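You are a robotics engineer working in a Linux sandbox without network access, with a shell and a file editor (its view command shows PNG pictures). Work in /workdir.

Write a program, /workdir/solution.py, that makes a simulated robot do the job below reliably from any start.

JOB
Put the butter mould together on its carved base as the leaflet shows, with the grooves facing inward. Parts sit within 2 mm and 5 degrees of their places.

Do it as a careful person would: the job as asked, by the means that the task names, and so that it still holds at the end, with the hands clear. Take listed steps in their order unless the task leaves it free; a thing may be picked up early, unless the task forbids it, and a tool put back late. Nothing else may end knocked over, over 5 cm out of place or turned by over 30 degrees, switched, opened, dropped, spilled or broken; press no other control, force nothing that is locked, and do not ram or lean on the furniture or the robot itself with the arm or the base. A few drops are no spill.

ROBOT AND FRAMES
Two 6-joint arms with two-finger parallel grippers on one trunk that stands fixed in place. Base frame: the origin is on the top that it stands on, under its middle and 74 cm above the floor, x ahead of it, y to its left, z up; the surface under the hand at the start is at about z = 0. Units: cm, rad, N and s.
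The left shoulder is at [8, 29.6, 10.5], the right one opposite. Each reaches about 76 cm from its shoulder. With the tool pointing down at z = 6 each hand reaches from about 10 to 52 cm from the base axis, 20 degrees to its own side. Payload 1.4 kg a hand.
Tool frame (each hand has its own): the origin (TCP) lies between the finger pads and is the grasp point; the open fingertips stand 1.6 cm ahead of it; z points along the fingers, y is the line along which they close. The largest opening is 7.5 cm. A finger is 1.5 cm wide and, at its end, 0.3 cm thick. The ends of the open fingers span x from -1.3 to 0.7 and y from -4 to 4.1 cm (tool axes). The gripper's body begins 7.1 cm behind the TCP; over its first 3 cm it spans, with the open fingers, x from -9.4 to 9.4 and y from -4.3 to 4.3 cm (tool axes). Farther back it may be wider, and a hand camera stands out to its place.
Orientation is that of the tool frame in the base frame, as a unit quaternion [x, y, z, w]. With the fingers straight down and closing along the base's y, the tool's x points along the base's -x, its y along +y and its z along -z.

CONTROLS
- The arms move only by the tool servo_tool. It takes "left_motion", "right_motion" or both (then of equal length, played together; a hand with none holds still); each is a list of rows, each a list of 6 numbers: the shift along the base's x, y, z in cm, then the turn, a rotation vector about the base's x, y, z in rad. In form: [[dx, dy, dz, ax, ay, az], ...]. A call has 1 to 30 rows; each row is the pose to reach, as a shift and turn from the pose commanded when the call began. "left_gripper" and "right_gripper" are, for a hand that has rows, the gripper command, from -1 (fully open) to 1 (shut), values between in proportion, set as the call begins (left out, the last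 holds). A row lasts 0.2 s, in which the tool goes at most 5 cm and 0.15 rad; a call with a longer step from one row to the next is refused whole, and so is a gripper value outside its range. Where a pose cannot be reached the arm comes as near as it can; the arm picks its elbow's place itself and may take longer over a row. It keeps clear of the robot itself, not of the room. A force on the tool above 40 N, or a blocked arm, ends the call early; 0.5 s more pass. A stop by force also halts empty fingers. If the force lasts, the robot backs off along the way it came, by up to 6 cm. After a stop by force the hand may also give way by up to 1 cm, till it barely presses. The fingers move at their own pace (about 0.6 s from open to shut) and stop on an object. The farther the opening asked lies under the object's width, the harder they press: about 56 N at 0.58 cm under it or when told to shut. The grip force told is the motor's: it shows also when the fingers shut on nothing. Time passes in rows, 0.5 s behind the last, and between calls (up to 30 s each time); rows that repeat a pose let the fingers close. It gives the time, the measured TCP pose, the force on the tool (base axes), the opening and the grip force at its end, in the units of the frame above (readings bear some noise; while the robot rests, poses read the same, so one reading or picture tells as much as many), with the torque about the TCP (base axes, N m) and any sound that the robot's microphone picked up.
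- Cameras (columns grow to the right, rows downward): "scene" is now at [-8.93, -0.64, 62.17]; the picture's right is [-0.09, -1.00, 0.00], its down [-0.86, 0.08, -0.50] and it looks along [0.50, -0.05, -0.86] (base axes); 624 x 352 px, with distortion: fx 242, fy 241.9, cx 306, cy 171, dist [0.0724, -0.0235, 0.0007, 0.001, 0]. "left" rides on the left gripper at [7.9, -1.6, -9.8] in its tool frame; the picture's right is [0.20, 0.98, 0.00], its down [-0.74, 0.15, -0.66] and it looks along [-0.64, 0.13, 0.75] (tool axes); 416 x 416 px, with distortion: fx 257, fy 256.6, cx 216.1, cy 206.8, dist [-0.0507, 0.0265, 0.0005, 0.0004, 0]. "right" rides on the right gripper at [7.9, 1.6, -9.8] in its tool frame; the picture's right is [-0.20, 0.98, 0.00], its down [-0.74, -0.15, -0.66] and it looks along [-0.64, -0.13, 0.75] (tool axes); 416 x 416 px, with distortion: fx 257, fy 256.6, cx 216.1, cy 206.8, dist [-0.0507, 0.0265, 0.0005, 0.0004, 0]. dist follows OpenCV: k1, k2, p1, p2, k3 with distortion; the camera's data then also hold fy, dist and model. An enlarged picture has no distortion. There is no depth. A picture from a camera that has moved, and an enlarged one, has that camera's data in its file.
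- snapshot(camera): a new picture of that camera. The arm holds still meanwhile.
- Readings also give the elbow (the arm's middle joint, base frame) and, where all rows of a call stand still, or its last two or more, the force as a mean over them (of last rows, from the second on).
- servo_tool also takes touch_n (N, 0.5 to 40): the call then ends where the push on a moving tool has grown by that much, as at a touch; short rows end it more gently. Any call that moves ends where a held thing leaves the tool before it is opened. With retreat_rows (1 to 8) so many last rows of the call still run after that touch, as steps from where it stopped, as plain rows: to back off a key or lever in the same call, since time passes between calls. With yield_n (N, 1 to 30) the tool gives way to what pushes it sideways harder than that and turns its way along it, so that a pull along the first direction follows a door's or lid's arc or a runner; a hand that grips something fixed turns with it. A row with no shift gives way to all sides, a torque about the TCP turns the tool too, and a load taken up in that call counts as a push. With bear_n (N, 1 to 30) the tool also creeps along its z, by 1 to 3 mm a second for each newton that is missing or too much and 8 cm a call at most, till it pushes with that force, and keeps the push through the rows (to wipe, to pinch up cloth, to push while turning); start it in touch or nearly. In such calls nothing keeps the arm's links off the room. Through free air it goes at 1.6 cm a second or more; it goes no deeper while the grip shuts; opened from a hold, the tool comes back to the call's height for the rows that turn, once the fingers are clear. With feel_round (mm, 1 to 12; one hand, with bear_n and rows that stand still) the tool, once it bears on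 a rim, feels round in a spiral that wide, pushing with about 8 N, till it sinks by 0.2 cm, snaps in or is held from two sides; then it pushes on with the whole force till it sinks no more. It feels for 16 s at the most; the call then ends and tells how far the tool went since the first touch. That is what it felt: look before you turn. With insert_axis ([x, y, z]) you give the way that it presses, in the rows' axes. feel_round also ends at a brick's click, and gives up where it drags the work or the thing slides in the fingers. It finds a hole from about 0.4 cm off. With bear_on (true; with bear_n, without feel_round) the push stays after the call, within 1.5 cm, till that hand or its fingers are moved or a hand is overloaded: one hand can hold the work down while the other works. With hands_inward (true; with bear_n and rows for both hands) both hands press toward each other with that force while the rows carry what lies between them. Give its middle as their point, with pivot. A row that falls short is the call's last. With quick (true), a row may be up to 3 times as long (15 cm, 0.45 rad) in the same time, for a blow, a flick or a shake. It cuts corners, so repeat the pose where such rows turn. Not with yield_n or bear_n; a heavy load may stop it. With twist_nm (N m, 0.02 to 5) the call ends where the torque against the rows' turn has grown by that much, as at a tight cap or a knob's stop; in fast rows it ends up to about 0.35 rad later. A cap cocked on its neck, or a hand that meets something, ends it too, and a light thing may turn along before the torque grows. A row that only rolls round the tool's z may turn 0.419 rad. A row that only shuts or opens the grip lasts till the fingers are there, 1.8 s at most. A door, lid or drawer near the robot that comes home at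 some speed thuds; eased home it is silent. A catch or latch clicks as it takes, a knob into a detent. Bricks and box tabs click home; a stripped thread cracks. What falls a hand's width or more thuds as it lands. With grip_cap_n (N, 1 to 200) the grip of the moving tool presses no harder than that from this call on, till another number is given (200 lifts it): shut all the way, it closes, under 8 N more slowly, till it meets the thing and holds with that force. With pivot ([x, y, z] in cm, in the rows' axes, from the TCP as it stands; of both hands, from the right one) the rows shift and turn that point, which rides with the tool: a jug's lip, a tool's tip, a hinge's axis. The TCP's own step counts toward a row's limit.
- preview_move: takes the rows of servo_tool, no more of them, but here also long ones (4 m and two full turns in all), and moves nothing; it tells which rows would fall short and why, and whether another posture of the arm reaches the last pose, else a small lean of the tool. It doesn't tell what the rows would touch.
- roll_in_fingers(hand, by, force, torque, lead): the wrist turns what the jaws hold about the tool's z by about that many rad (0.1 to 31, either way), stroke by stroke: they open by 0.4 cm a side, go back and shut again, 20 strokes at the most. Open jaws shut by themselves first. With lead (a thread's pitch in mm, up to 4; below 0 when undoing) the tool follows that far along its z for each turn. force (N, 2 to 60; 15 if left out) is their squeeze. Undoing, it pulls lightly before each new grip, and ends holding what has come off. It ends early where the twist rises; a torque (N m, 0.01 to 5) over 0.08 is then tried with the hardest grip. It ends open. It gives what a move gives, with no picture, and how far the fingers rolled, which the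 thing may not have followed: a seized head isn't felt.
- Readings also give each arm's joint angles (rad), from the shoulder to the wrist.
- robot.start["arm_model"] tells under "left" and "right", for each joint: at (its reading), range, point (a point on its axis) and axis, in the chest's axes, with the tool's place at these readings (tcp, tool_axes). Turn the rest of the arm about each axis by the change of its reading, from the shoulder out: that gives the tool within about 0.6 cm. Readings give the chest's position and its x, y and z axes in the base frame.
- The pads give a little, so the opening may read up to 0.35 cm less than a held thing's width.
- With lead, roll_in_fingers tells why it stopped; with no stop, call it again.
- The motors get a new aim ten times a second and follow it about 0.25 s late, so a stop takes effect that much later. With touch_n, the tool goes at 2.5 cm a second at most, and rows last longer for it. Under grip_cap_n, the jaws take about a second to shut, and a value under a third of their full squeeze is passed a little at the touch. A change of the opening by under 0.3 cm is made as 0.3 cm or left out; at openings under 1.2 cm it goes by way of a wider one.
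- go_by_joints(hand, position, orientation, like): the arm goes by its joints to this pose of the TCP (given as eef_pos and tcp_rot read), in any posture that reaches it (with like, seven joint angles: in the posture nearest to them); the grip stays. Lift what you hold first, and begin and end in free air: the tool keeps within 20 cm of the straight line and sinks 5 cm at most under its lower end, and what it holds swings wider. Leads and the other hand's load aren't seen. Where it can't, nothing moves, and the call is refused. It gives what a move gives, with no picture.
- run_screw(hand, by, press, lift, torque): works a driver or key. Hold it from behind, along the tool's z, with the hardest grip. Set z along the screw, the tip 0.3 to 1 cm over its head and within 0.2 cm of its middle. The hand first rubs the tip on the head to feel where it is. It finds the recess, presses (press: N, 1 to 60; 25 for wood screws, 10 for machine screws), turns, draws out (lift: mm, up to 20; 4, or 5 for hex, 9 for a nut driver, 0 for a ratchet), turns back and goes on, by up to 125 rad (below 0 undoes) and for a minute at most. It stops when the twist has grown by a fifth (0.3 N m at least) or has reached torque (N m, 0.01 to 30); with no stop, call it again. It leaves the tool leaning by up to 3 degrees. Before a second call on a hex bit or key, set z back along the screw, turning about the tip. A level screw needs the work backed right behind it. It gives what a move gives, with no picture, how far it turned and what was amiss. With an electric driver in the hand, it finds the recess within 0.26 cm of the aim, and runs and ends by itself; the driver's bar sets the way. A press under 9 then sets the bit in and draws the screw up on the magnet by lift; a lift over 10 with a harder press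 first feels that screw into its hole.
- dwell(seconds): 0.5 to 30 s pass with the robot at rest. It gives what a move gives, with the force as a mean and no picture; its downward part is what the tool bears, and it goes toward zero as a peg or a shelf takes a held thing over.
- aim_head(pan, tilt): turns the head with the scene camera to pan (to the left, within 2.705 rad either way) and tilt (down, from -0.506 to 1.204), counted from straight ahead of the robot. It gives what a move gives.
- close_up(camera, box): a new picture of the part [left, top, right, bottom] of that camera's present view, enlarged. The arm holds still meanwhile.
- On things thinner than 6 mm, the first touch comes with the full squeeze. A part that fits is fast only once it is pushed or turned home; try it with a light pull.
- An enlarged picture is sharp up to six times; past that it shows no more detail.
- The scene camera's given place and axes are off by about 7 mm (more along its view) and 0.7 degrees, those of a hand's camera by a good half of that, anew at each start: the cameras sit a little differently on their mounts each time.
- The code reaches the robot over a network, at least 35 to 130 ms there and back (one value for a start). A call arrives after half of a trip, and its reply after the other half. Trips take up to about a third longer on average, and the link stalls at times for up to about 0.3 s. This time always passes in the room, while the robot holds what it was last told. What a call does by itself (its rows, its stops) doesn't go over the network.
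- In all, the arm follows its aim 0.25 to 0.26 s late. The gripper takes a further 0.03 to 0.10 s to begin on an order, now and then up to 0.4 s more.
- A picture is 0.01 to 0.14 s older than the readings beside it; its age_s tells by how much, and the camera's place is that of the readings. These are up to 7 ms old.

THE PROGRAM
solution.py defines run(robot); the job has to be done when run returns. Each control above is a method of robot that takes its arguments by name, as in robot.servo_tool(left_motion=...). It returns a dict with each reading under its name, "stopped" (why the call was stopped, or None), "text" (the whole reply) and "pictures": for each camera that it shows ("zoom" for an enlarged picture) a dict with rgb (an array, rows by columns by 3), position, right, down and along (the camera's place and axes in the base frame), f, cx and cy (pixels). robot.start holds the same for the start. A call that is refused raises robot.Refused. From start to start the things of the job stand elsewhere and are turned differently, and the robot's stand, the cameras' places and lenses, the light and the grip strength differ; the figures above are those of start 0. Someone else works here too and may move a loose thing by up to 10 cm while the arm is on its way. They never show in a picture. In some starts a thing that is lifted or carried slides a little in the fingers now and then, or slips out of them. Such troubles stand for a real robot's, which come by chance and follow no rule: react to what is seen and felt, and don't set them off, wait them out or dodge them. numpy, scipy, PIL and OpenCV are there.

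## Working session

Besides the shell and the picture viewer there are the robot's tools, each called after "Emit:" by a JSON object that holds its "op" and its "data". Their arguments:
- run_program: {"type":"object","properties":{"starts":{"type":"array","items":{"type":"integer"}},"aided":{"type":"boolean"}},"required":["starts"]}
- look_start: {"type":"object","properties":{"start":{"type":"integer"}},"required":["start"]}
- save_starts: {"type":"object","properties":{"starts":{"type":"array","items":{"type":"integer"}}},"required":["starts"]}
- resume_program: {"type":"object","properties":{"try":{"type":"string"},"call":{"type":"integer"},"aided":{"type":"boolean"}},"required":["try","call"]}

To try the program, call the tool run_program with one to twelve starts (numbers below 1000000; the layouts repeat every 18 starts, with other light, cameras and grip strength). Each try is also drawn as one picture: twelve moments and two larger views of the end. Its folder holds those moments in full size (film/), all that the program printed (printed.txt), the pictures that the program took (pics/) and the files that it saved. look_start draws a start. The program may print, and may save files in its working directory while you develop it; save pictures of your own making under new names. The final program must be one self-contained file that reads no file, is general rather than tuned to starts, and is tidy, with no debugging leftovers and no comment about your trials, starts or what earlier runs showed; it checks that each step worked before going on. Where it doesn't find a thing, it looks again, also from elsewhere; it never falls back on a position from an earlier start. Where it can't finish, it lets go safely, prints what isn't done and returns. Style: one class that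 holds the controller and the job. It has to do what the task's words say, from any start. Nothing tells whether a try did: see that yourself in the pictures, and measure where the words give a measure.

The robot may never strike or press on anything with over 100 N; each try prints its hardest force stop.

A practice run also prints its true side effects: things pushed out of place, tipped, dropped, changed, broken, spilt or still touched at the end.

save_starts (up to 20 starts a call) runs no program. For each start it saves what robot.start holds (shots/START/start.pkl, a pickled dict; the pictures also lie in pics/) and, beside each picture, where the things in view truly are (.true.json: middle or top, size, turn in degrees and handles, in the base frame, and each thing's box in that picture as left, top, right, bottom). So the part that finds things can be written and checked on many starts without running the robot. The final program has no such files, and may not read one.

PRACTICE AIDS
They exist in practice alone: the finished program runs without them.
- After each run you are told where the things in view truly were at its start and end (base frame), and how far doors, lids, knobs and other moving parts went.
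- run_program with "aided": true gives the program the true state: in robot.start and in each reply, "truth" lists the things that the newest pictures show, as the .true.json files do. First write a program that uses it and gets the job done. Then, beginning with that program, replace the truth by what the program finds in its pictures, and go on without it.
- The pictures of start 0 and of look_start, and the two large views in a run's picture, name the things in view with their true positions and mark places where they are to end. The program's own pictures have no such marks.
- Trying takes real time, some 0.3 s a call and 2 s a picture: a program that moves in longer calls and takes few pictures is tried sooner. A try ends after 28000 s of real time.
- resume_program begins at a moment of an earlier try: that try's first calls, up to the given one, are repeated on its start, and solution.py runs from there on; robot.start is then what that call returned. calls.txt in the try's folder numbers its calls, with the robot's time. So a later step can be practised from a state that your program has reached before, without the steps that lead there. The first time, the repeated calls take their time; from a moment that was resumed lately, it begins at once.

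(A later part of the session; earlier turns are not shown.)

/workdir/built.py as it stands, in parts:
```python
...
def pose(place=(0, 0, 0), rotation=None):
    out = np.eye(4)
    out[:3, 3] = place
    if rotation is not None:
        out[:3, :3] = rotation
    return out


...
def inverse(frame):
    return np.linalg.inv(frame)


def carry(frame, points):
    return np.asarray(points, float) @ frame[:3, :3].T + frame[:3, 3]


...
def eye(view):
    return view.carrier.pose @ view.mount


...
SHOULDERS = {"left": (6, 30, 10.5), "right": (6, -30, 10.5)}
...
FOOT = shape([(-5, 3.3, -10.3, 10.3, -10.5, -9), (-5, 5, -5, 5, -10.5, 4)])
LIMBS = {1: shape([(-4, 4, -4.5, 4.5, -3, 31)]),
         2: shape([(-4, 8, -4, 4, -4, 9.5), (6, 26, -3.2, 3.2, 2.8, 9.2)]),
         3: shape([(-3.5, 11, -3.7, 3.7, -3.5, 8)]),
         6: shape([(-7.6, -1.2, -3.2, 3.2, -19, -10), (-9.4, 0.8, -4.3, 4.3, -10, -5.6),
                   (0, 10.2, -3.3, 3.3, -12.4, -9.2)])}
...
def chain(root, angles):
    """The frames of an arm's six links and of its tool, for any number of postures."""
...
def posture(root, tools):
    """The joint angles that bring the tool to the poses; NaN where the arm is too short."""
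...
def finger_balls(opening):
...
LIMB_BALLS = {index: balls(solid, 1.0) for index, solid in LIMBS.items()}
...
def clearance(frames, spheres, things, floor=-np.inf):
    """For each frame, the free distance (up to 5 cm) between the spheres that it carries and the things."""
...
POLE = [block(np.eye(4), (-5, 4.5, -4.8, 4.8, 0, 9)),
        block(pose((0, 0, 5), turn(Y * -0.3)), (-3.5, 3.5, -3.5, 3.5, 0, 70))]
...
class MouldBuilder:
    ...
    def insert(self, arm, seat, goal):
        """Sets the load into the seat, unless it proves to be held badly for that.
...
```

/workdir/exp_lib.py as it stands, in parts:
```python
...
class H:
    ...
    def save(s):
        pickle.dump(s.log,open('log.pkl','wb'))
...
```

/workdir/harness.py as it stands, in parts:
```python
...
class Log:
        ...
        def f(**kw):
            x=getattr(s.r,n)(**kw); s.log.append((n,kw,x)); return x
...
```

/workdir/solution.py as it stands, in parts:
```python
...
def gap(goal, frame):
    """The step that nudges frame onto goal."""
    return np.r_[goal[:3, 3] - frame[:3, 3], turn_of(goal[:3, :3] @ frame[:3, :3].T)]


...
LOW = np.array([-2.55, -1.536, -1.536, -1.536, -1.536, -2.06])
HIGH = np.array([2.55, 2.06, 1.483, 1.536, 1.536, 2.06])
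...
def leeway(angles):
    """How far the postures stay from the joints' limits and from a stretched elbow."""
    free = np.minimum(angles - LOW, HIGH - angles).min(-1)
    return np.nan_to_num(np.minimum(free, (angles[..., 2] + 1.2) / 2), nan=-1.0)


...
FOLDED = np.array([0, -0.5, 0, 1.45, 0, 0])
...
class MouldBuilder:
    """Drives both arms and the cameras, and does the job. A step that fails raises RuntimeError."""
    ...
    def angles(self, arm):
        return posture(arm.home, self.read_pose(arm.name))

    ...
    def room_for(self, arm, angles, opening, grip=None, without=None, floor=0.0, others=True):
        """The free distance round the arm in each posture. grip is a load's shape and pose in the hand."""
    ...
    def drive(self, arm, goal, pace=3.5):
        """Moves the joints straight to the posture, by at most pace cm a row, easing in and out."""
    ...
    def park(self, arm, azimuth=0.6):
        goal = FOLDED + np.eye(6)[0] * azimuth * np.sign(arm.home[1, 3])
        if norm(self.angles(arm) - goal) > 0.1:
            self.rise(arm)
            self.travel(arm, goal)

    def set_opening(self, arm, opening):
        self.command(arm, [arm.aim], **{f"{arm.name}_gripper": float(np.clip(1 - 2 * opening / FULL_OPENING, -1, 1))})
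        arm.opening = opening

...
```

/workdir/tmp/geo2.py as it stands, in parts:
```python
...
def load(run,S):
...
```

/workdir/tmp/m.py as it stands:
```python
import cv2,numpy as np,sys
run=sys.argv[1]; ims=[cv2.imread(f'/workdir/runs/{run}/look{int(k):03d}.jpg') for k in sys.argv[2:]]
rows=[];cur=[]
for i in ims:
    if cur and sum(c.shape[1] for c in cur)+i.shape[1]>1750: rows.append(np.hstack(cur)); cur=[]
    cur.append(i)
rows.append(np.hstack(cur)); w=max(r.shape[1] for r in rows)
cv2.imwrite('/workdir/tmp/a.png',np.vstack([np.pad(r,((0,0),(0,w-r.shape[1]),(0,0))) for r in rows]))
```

```bash
cd /workdir && ls runs/027_start247/pics/*.png | sed 's/.*\///' | sed -n 1,62p | tr '\n' ' '; sed -n 1,56p runs/027_start247/calls.txt | awk '{printf "%s:%s ",$1,substr($4,1,5)}'; cat mont.py
```

```text
000_left.png 000_right.png 000_scene.png 007_scene.png 009_scene.png 011_scene.png 012_scene.png 013_zoom.png 014_zoom.png 015_zoom.png 016_zoom.png 017_zoom.png 021_scene.png 022_right.png 025_right.png 036_scene.png 038_scene.png 039_zoom.png 040_zoom.png 041_zoom.png 042_zoom.png 043_zoom.png 047_scene.png 048_right.png 049_zoom.png 053_scene.png 054_zoom.png 055_zoom.png 056_zoom.png 057_zoom.png 058_zoom.png 059_zoom.png 063_scene.png 064_right.png 065_zoom.png 067_scene.png 068_zoom.png 069_zoom.png 070_zoom.png 071_zoom.png 072_zoom.png 073_zoom.png 077_scene.png 078_right.png 079_zoom.png 083_scene.png 084_zoom.png 085_zoom.png 086_zoom.png 087_zoom.png 088_zoom.png 089_zoom.png 093_scene.png 094_right.png 095_zoom.png 097_scene.png 098_zoom.png 099_zoom.png 100_zoom.png 101_zoom.png 102_zoom.png 103_zoom.png 1:servo 2:servo 3:servo 4:servo 5:aim_h 6:snaps 7:aim_h 8:snaps 9:aim_h 10:snaps 11:snaps 12:close 13:close 14:close 15:close 16:close 17:servo 18:servo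 19:snaps 20:snaps 21:servo 22:servo 23:snaps 24:servo 25:servo 26:servo 27:servo 28:servo 29:servo 30:servo 31:snaps 32:servo 33:snaps 34:close 35:close 36:close 37:close 38:close 39:servo 40:servo 41:snaps 42:snaps 43:close 44:servo 45:servo 46:snaps 47:close 48:close 49:close 50:close 51:close 52:close 53:servo 54:servo 55:snaps 56:snaps import sys
from PIL import Image
def mont(files, cols, out, scale=1.0):
    ims=[Image.open(f).convert('RGB') if isinstance(f,str) else Image.fromarray(f) for f in files]
    ims=[i.resize((int(i.width*scale),int(i.height*scale)),Image.LANCZOS) for i in ims]
    w=max(i.width for i in ims);h=max(i.height for i in ims)
    rows=(len(ims)+cols-1)//cols
    M=Image.new('RGB',(w*cols,h*rows))
    for k,i in enumerate(ims): M.paste(i,((k%cols)*w,(k//cols)*h))
    M.save(out)
if __name__=='__main__':
    mont(sys.argv[4:],int(sys.argv[2]),sys.argv[1],float(sys.argv[3]))
```

```bash
cd /workdir && P=runs/027_start247/pics; python3 mont.py tmp/a.png 3 0.8 $P/025_right.png $P/047_scene.png $P/048_right.png $P/049_zoom.png $P/064_right.png $P/065_zoom.png $P/078_right.png $P/079_zoom.png $P/107_right.png; python3 -c "
from PIL import Image; print(Image.open('/workdir/tmp/a.png').size)"
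```

```text
(1497, 996)
```

View /workdir/tmp/a.png

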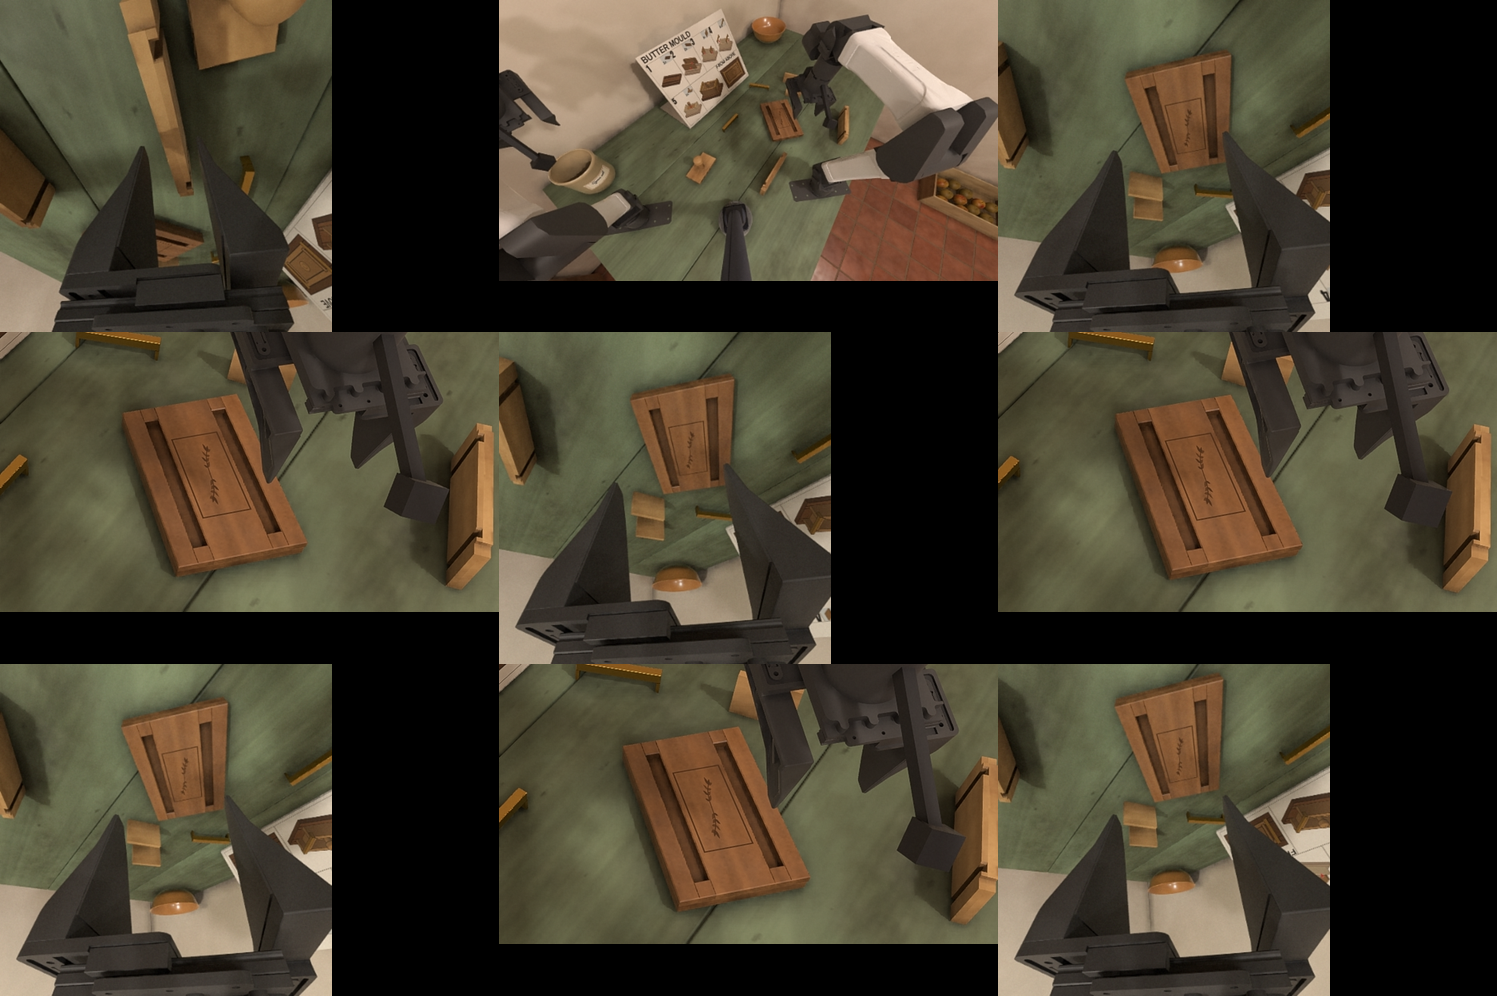

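```bash
cd /workdir && cat > tmp/r2.py <<'E'
import sys; sys.path.insert(0,'/workdir')
import pickle,glob
from built import *
np.set_printoptions(precision=2,suppress=True,linewidth=170)
def rp(r,n): return pose(r[f"{n}_eef_pos"], Rotation.from_quat(r[f"{n}_tcp_rot"]).as_matrix())
log=pickle.load(open('/workdir/runs/028_start248/log.pkl','rb'))
home=pose(SHOULDERS['right'])
for i in (182,184,187,188,189,191):
    r=log[i][2]
    if 'right_eef_pos' not in r: continue
    a=posture(home,rp(r,'right')); f=chain(home,a[None])
    sp=np.r_[LIMB_BALLS[6],finger_balls(3.4)]
    print(i,a,'upper',clearance(inverse(f[:,1])@f[:,6],sp,[Record(pose=np.eye(4),shape=LIMBS[1])]),'foot',clearance(f[:,6],sp,[Record(pose=home,shape=FOOT)]),
      'wrist-upper',clearance(inverse(f[:,1])@f[:,3],LIMB_BALLS[3],[Record(pose=np.eye(4),shape=LIMBS[1])]),'wrist-foot',clearance(f[:,3],LIMB_BALLS[3],[Record(pose=home,shape=FOOT)]))
print(f[0,:,:3,3]); print(carry(f[0,6],[(8.7,1.75,-10.7),(-9.4,0,-8),(-4.4,0,-15)]))
E
python3 tmp/r2.py; grep -l "out of reach" runs/02[0-8]*/dev.txt | head -20; cat exp_lib.py | head -40
```

```text
184 [-0.25 -0.53  1.07  1.17  0.59  1.42] upper [-1.44] foot [0.84] wrist-upper [2.89] wrist-foot [1.36]
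187 [-0.24 -0.48  1.15  1.04  0.62  1.43] upper [-1.45] foot [0.84] wrist-upper [1.62] wrist-foot [1.09]
188 [-0.24 -0.47  1.16  1.03  0.63  1.43] upper [-1.4] foot [0.79] wrist-upper [1.48] wrist-foot [1.06]
189 [-0.32 -0.5   1.07  1.21  0.62  1.34] upper [-1.91] foot [0.4] wrist-upper [2.57] wrist-foot [0.99]
191 [-0.32 -0.5   1.07  1.21  0.62  1.34] upper [-1.9] foot [0.41] wrist-upper [2.57] wrist-foot [0.99]
[[  6.   -30.    10.5 ]
 [  7.9  -30.63  10.5 ]
 [ -4.21 -26.6   33.61]
 [ 18.43 -34.14  25.44]
 [ 16.95 -33.64  18.2 ]
 [ 16.95 -33.64  18.2 ]
 [ 17.93 -20.15   7.58]]
[[ 20.79 -20.    21.18]
 [ 16.34 -32.37   8.33]
 [ 16.98 -32.66  16.9 ]]
runs/021_start111/dev.txt
runs/023_start139/dev.txt
runs/028_start248/dev.txt
import numpy as np, pickle
from scipy.spatial.transform import Rotation as Ro
def rv(v): return Ro.from_rotvec(v).as_matrix()
def lg(R): return Ro.from_matrix(R).as_rotvec()
DOWN=np.diag([-1.,1,-1])
def Rz(a): return rv([0,0,a])
class H:
    def __init__(s,robot):
        s.r=robot; s.log=[]; s.last=robot.start
        s.cmd={h:(np.array(robot.start[h+'_eef_pos'],float),Ro.from_quat(robot.start[h+'_tcp_rot']).as_matrix()) for h in('left','right')}
        s.log.append(('start',{},{k:v for k,v in robot.start.items()},dict(s.cmd)))
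    def call(s,name,**kw):
        r=getattr(s.r,name)(**kw)
        if 'time' in r and 'left_eef_pos' in r: s.last=r
        s.log.append([name,kw,r,dict(s.cmd)])
        return r
    def pose(s,h): return np.array(s.last[h+'_eef_pos']),Ro.from_quat(s.last[h+'_tcp_rot']).as_matrix()
    def go(s,h,p,R=None,step=3.0,rstep=0.12,hold=0,**kw):
        p0,R0=s.cmd[h]; p=np.array(p,float)
        if R is None: R=R0
        d=p-p0; w=lg(R@R0.T)
        n=max(1,int(np.ceil(max(np.linalg.norm(d)/step,np.linalg.norm(w)/rstep))))
        if n+hold>30:
            s.go(h,p0+d/2,rv(w/2)@R0,step,rstep); return s.go(h,p,R,step,rstep,hold,**kw)
        rows=[list(map(float,np.r_[d,w]*min(1,(i+1)/n))) for i in range(n+hold)]
        s.cmd[h]=(p,R)
        return s.call('servo_tool',**{h+'_motion':rows},**kw)
    def save(s):
        pickle.dump(s.log,open('log.pkl','wb'))
LO=np.array([-2.583,-1.5359,0.0349,-1.5359,0.0349,-2.0595]);HI=np.array([3.019,2.0595,3.054,1.5359,3.1067,2.0595])
def ik(h,p,R):
    """physical angles: yaw, shoulder, elbow, pitch, wrist yaw, roll"""
    B=np.array([6,30. if h=='left' else -30.,10.5])
    W=p-16.63*R[:,2]-4.4*R[:,0]-B
    a=np.arctan2(W[1],W[0]); Rl=Rz(-a)@R; z=Rl[:,2]
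    q5=np.arcsin(z[1]); pit=np.arctan2(-z[2],z[0])
    r=np.hypot(W[0],W[1])-2-7.4*np.cos(pit); hh=W[2]+7.4*np.sin(pit)
    l1=26.4;l2=np.hypot(24.5,6);d=np.hypot(r,hh)
    c=(l1*l1+d*d-l2*l2)/(2*l1*d)
    if abs(c)>1: return None
```

```bash
cd /workdir && cat > tmp/probe_tail.py <<'E'

def run(robot):
    import pickle,time
    b=MouldBuilder(robot); out=[]; rng=np.random.default_rng(3); t=time.time()
    for arm in b.arms: b.drive(arm, FOLDED + np.eye(6)[0] * b.angles(arm)[0])
    for arm in b.arms: b.park(arm)
    for arm in b.arms:
        b.set_opening(arm, 3.4 if arm.name=='right' else 7.5)
        b.drive(arm, FOLDED)
        start=posture(arm.home,arm.aim)
        goals=rng.uniform(LOW+.05,HIGH-.05,(60000,6)); goals[:,0]=rng.uniform(-1.8,1.8,60000)
        f=chain(arm.home,goals); keep=(f[:,6,2,3]>0.5)&(f[:,6,2,3]<22)&(f[:,6,2,2]<-.3)&(leeway(goals)>.03)&(f[:,6,0,3]>-3)
        goals=goals[keep]; free=b.room_for(arm,goals,arm.opening,floor=-100,others=False)
        goals=goals[(free<-1.5)&(free>-6)][:170]
        for g in goals:
            path=start+(g-start)*(1-(1-np.linspace(0,1,31)[1:,None])**1.7)
            rows=[gap(tool,arm.aim).round(5).tolist() for tool in chain(arm.home,path)[:,6]]
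            try: r=robot.preview_move(**{arm.name+'_motion':rows}); out.append((arm.name,arm.opening,path,r['text']))
            except robot.Refused as e: out.append((arm.name,arm.opening,path,'REFUSED '+str(e)))
            if time.time()-t>1500: break
        b.park(arm)
    pickle.dump(out,open('probe.pkl','wb')); print(len(out),time.time()-t)
    for o in out[:3]: print(o[3][:700])
E
(sed '/^def run(robot)/,$d' tmp/final_v2.py; cat tmp/probe_tail.py) > solution.py; python3 -c "import ast;ast.parse(open('solution.py').read())"
```

```text
(no output)
```

Emit:
{"op": "run_program", "data": {"starts": [0]}}

```text
start 0: the program ran to its end; ended at 37 s after 350 calls; force stops 0; side effects: none; picture: runs/029_start0/film.png
truly, at the start (base frame, cm): carved mould base middle [33.6, -8.9, 1.1], turned -9.0 degrees; grooved mould side middle [12.6, -14.0, 3.1], turned -41.0 degrees; mould end board middle [23.5, -25.0, 2.7], turned -60.0 degrees; brass tie middle [50.4, -23.1, 1.3], turned 14.0 degrees; grooved mould side middle [12.3, 7.9, 3.1], turned -15.0 degrees; mould end board middle [27.3, -29.7, 2.7], turned -10.0 degrees; brass tie middle [63.9, -19.1, 1.3], turned 180.0 degrees; butter plunger middle [25.7, 12.9, 4.2], turned -161.0 degrees; butter mould leaflet middle [55.2, 11.3, 13.3], turned -43.0 degrees; coarse salt crock middle [14.1, 52.3, 6.0], turned -30.0 degrees
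truly, at the end (base frame, cm): carved mould base middle [33.6, -8.9, 1.1], turned -9.0 degrees; grooved mould side middle [12.6, -14.0, 3.1], turned -41.0 degrees; mould end board middle [23.5, -25.0, 2.7], turned -60.0 degrees; brass tie middle [50.4, -23.1, 1.3], turned 14.0 degrees; grooved mould side middle [12.3, 7.9, 3.1], turned -15.0 degrees; mould end board middle [27.3, -29.7, 2.7], turned -10.0 degrees; brass tie middle [63.9, -19.1, 1.3], turned 180.0 degrees; butter plunger middle [25.7, 12.9, 4.2], turned -161.0 degrees; coarse salt crock middle [14.1, 52.3, 6.0], turned -30.0 degrees
340 81.76389503479004
left hand would fall short: row 18, 19, 20, 21, 22, 23, 24, 25, 26, 27, 28, 29, 30 (row 18: the arm would meet the robot's body; short by 0.8 cm and 0.035 rad; no clear posture reaches the last pose from here; it does with the tool turned by [0.087, 0.471, -0.209] rad about the base axes)
left hand would fall short: row 17, 18, 19, 20, 21, 22, 23, 24, 25, 26, 27, 28, 29, 30 (row 17: the arm would meet the robot's body; short by 1.2 cm and 0.122 rad; no clear posture reaches the last pose from here)
left hand would fall short: row 21, 22, 23, 24, 25, 26, 27, 28, 29, 30 (row 21: the arm would meet the robot's body; short by 0.4 cm and 0.017 rad; no clear posture reaches the last pose from here)
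```

```bash
cd /workdir && cat > tmp/r3.py <<'E'
import sys; sys.path.insert(0,'/workdir')
import pickle,glob,re
from built import *
np.set_printoptions(precision=2,suppress=True,linewidth=170)
D=pickle.load(open('/workdir/runs/029_start0/probe.pkl','rb'))
I=[Record(pose=np.eye(4),shape=LIMBS[1])]
def terms(name,opening,a):
    home=pose(SHOULDERS[name]); f=chain(home,a); sp=np.r_[LIMB_BALLS[6],finger_balls(opening)]
    return np.c_[clearance(inverse(f[:,1])@f[:,6],sp,I),clearance(f[:,6],sp,[Record(pose=home,shape=FOOT)]),clearance(f[:,6],sp,POLE),
      clearance(inverse(f[:,1])@f[:,3],LIMB_BALLS[3],I),clearance(f[:,3],LIMB_BALLS[3],[Record(pose=home,shape=FOOT)]),np.min([clearance(f[:,k],LIMB_BALLS[k],POLE) for k in (1,2,3)],0)]
rows=[];other=0
for name,opening,path,text in D:
    m=re.search(r"\(row (\d+): (.*?)[;)]",text)
    if not m or 'body' not in m.group(2): other+=1; continue
    k=int(m.group(1))-1; t=terms(name,opening,path[[max(k-1,0),k]]); rows.append((t,path[k],name))
print(len(rows),other)
T=np.array([r[0] for r in rows])
cur=(T+[1,0,0,9,9,0]).min(2)
print('model at first short row',np.percentile(cur[:,1],[0,5,25,50,75,90,95,99,100]))
for i in np.argsort(-cur[:,1])[:25]: print(rows[i][2][0],rows[i][1],T[i,0],T[i,1])
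E
python3 tmp/r3.py
```

```text
271 69
model at first short row [-5.24 -3.59 -2.29 -1.55 -1.02 -0.55 -0.25  2.76  4.73]
r [ 1.44  1.17 -1.06  1.2  -0.95  0.91] [5. 5. 5. 5. 5. 5.] [5.   5.   5.   5.   5.   4.73]
l [-1.53  0.7  -0.24  0.61  0.51 -0.71] [5.   5.   3.42 5.   5.   5.  ] [5.   5.   3.8  5.   5.   4.83]
r [-1.22 -0.2   0.77  1.3  -0.13 -0.84] [3.09 4.25 5.   5.   5.   5.  ] [2.38 3.82 5.   5.   5.   5.  ]
l [-0.94  0.03  0.7   1.34 -0.03 -0.98] [2.94 2.89 5.   5.   5.   5.  ] [1.98 2.49 5.   5.   5.   5.  ]
r [-0.99  0.37  0.79  1.22 -0.4  -1.15] [5.   1.57 5.   5.   5.   5.  ] [5.   1.07 5.   5.   5.   5.  ]
r [ 0.82 -0.21  0.79  1.35  0.42 -0.95] [-0.31  1.5   5.    5.    5.    5.  ] [-0.46  1.06  5.    5.    5.    5.  ]
l [ 0.5   0.04  0.8   1.27  0.46 -1.24] [1.93 1.39 5.   5.   5.   5.  ] [0.95 0.51 5.   5.   5.   5.  ]
r [-0.72 -0.36  0.98  1.18 -0.26 -1.27] [1.08 1.03 5.   5.   4.73 5.  ] [0.42 0.44 5.   5.   3.96 5.  ]
l [-0.15  0.02  0.84  1.4   0.31  1.17] [-0.03  0.94  5.    5.    5.    5.  ] [-0.62  0.37  5.    5.    5.    5.  ]
r [-0.39 -0.07  0.88  1.25 -0.48 -0.45] [-0.9   1.32  5.    5.    5.    5.  ] [-0.7   0.79  5.    5.    5.    5.  ]
l [-1.3  -0.06  0.51  0.84 -0.33 -0.49] [5.   5.   0.57 5.   5.   5.  ] [5.   5.   0.07 5.   5.   5.  ]
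r [-0.29 -0.64  0.94  1.41  0.55  1.24] [0.43 0.95 5.   5.   5.   5.  ] [-1.    0.02  5.    4.57  4.77  5.  ]
l [-0.49 -0.55  0.98  1.32  0.67  0.89] [-1.03 -0.03  5.    4.73  3.98  5.  ] [-1.08 -0.17  5.    4.17  3.47  5.  ]
l [-0.63  0.1   0.86  1.39  0.54  0.47] [-1.1   1.03  5.    5.    5.    5.  ] [-1.21  0.7   5.    5.    5.    5.  ]
l [ 0.94 -0.98  0.94  1.23  0.57  1.69] [-0.46  0.29  5.    5.    5.    2.9 ] [-1.29  0.17  5.    5.    5.    2.37]
l [-0.04 -1.12  0.95  1.21  0.18  1.4 ] [-0.29 -0.16  5.    5.    5.    5.  ] [-0.52 -0.31  5.    5.    5.    5.  ]
l [ 0.18 -0.34  1.03  1.24 -0.63 -1.05] [-1.27  0.13  5.    4.49  3.58  5.  ] [-0.78 -0.32  5.    3.5   2.57  5.  ]
l [-0.88 -0.14  0.7   1.44 -0.14 -0.49] [-0.58  0.44  5.    5.    5.    5.  ] [-0.83 -0.33  5.    5.    5.    5.  ]
l [-1.49 -1.27  0.77  1.08  0.32  0.03] [-0.73  0.05  5.    5.    5.    5.  ] [-1.06 -0.36  5.    5.    5.    5.  ]
l [ 1.31 -0.78  0.77  1.46 -0.15  1.61] [-0.07 -0.23  5.    5.    5.    5.  ] [-0.35 -0.37  5.    5.    5.    5.  ]
r [-1.14 -0.69  0.78  1.08 -0.25 -0.18] [-0.96  0.71  5.    5.    5.    5.  ] [-1.37  0.26  5.    5.    5.    5.  ]
l [ 0.81 -0.18  0.73  1.19  0.63 -0.17] [-0.45  0.17  5.    5.    5.    5.  ] [-0.98 -0.37  5.    5.    5.    5.  ]
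r [ 0.11 -0.42  0.77  1.13 -0.37  0.02] [-0.71  0.77  5.    5.    5.    5.  ] [-1.43  0.05  5.    5.    5.    5.  ]
l [-0.23 -0.24  0.73  1.43 -0.23 -0.55] [-0.11  0.62  5.    5.    5.    5.  ] [-0.88 -0.48  5.    5.    5.    5.  ]
r [-0.11 -0.98  0.79  1.01 -0.27 -0.06] [0.07 0.73 5.   5.   5.   5.  ] [-0.87 -0.49  5.    5.    5.    5.  ]
```

```bash
cd /workdir && python3 tmp/m.py 028_start248 35 38 42 45 && python3 -c "
from PIL import Image; i=Image.open('/workdir/tmp/a.png'); i.resize((i.width*2//3,i.height*2//3),Image.LANCZOS).save('/workdir/tmp/a.png')"
```

```text
(no output)
```

View /workdir/tmp/a.png

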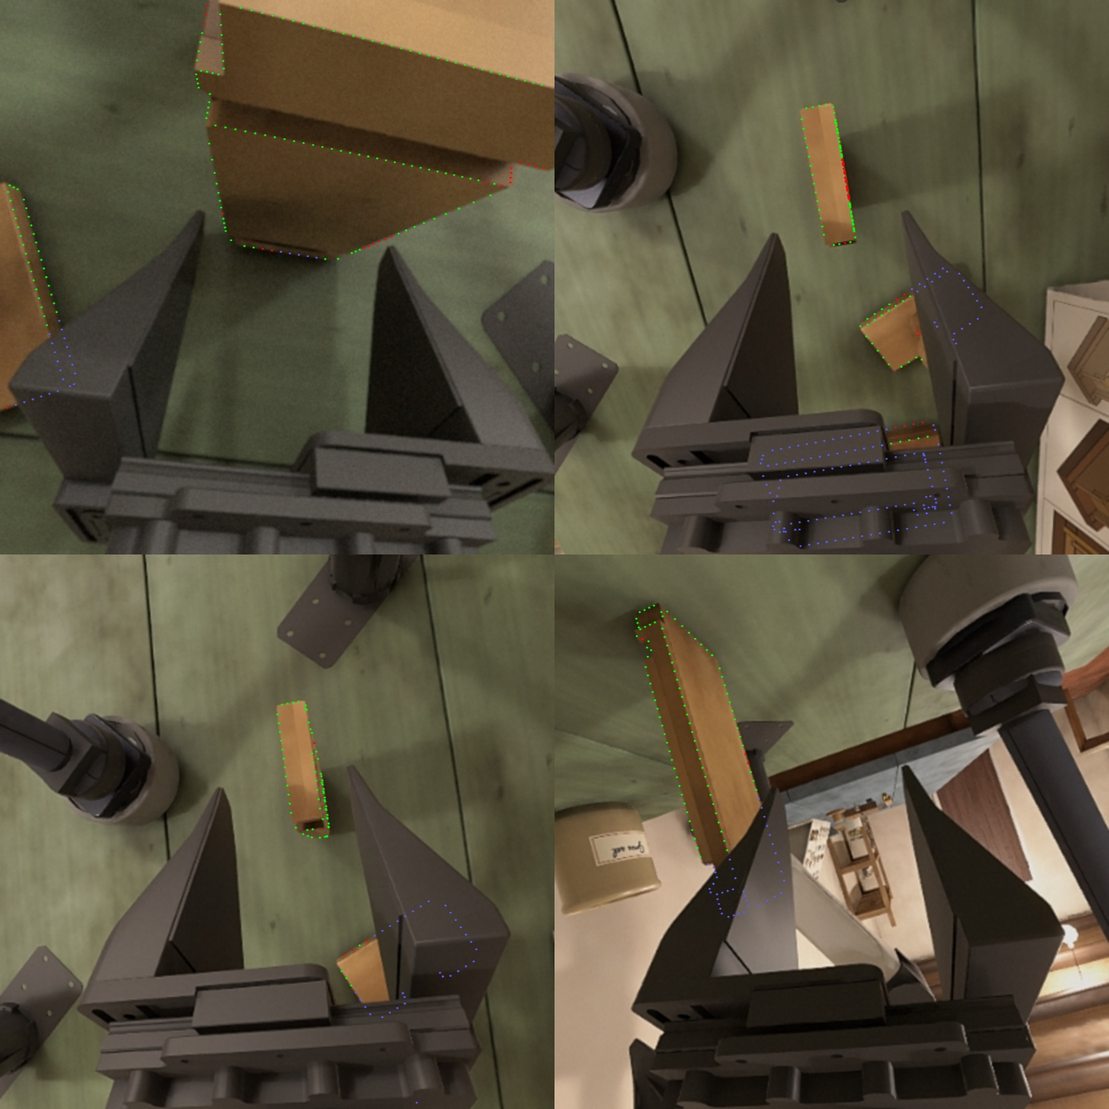

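```bash
cd /workdir && cp -r src tmp/src_v2 && cat ed.py; cat tmp/t_plan.py; cat tmp/t_g.py; grep -n "self.note\|self.trace\|self.report" src/*.py | cut -c1-140; sed -n '/def withdraw/,$p' src/q_job.py | tail -22
```

```text
import os
os.chdir('/workdir')
def edit(p,*pairs):
    s=open(p).read()
    for a,b in pairs:
        assert s.count(a)==1,(p,a,s.count(a))
        s=s.replace(a,b)
    open(p,'w').write(s)
def between(p,a,b,new):
    s=open(p).read(); assert s.count(a)==1,(p,a,s.count(a)); i=s.index(a); j=s.index(b,i+len(a)) if b else len(s)
    open(p,'w').write(s[:i]+new+s[j:])
import sys; sys.path.insert(0,'/workdir')
from dev import *
G=load_src(); globals().update(G)
np.set_printoptions(precision=2,suppress=True,linewidth=170)
LAY=pickle.load(open('tmp/layouts.pkl','rb'))
print({k:len(g.tools) for k,g in GRIPS.items()})
def setup(s):
    d=glob.glob(f'runs/00[89]_start{s}')
    d=d[0] if d else 'runs/009_start0' 
    log=pickle.load(open(d+'/log.pkl','rb')); r=Replay(log); b=MouldBuilder(r)
    r.i=[e[0] for e in log].index('aim_head'); b.readings=log[r.i-1][2]
    b.map_room()
    b.parts=truth_of(LAY[s],G)
    if not glob.glob(f'runs/00[89]_start{s}'):
        o=[o for o in LAY[s] if 'leaflet' in o['name']][0]
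        b.room=[t for t in b.room if t.pose[2,2]>.99]
        f=flat_pose(*o['centre'][:2],0,np.radians(o['yaw']))@pose((0,-9.3,0))
        b.room.append(block(f @ pose(rotation=turn(X * -27 * DEG)), (-22, 22, -1, 25, -12, 31)))
        b.bare=b.table.copy()
    return b
for s in map(int,sys.argv[1:] or range(18)):
    b=setup(s); t=time.time(); out=[]
    for kind in SEATS:
        free=list(SEATS[kind])
        for part in b.named(kind):
            for n in range(4):
                o=b.plan(part,free,b.arms,.07); tw=np.degrees(gap(o.tool,part.pose@o.grip)[5])
                z=o.grip[:3,2]; 
                out.append(f"{kind[:2]}:{o.arm.name[0]}{o.cost:.1f}/{np.degrees(np.arccos(-z[2])):.0f}"+(f'~{tw:.0f}' if abs(tw)>1 else '')+('' if o.seat is not None else f'>({o.goal[0,3]:.0f},{o.goal[1,3]:.0f})'))
                if o.cost==np.inf: break
                part.pose=part.rest=o.goal if o.seat is None else b.base().pose@o.goal
                if o.seat is not None:
                    free=[f for f in free if f is not o.seat]; break
    print(s,round(time.time()-t,1),' '.join(out))
import sys,pickle,glob; sys.path.insert(0,'/workdir')
from built import *
SL=np.arange(-2,2.01,.25)
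MOUTH=[[(5.8,y,6.2),(4.9,y,6.2),(5.8,-.3,6.2)] for y in (.36,.52)]+[[(5.8,.7,z),(4.9,.7,z),(6.6,.7,z)] for z in (1.5,2.5,3.5,4.5,5.5)]
MOUTH=np.array(MOUTH); MOUTH=np.r_[MOUTH,MOUTH*(-1,1,1)]
def contrasts(view,side,things):
    w=carry(side.pose,MOUTH); o=eye(view)[:3,3]; px,d=project(view,w)
    vis=(cast(o,w.reshape(-1,3)-o,things,.01)[0]>.995).reshape(-1,3).all(1)&in_frame(view,px,2).all(1)&(d>2).all(1)
    val=cv2.remap(view.layers,px[...,0].astype(np.float32),px[...,1].astype(np.float32),cv2.INTER_LINEAR)
    c=np.log((val[:,1:,0].min(1)+.002)/(val[:,0,0]+.002))
    nrm=np.where(MOUTH[:,0,2:]>6,side.pose[:3,2],side.pose[:3,1]); cos=(unit(o-w[:,0])*nrm).sum(1)
    return np.c_[vis,c,val[:,1:,2].min(1),val[:,1:,3].max(1),val[:,0,2],val[:,0,3],cos,view.focal[0]/d[:,0]]
res=[]
for f in sorted(glob.glob('/workdir/tmp/cache/*.pkl')):
    run,k,views,parts=pickle.load(open(f,'rb'))
    for p in parts: p.shape=SHAPES[p.kind]
    for vi,v in enumerate(views):
        v.layers=v.layers.astype(np.float32)
        for n,p in enumerate(parts):
            if p.kind!='side' or p.sup[vi][0]<20: continue
            p0=p.pose; a=[]
            for fl in (np.eye(4),HALF_TURN):
                row=[]
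                for s in SL:
                    p.pose=p0@pose(X*s)@fl; row.append(contrasts(v,p,parts))
                a.append(row)
            p.pose=p0
            res.append(Record(run=run,k=k,vi=vi,n=n,state=p.state,subject=p.subject,sup=p.sup[vi],up=p0[2,2],a=np.array(a,np.float32)))
pickle.dump(res,open('/workdir/tmp/g.pkl','wb')); print(len(res))
src/p_look.py:80:            self.note(arm, result, sweep)
src/p_look.py:148:            self.note(arm, result, -1)
src/p_look.py:173:            self.trace_seat(part, seen, share)
src/q_job.py:66:        self.trace('at grip', arm, part.pose @ in_part)
src/q_job.py:113:        self.trace('put down', arm, place @ inverse(part.in_hand))
src/q_job.py:147:            self.trace('hover seen', arm, tool_at(depth + 0.45, shift + self.rim_offset(goal)))
src/q_job.py:162:        self.trace('entered', arm, lifted(mouth, -0.7))
src/q_job.py:165:            self.trace('wiggled', arm, lifted(mouth, -0.7))
src/q_job.py:179:            self.trace('down seen', arm, tool_at(0, 0 * X))
src/q_job.py:242:                self.report(trouble)
src/q_job.py:263:                self.report(trouble)
            try:
                self.withdraw()
                self.survey()
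                if self.next_kind() is None:
                    print("The butter mould is put together.")
                    return
                place = self.handier_place()
                if place is not None:
                    arm = self.take(self.base(), [inverse(self.base().pose) @ place])
                    self.lower(arm, place)
                    self.look(arm, self.base())
                for _ in range(20):
                    if self.next_kind() is not None:
                        self.advance(self.next_kind())
            except self.troubles as trouble:
                self.report(trouble)
                self.failed_grips += [self.last_grip] if self.last_grip else []
                self.last_grip = None
        self.give_up()

    def report(self, trouble):
        print(trouble)
```

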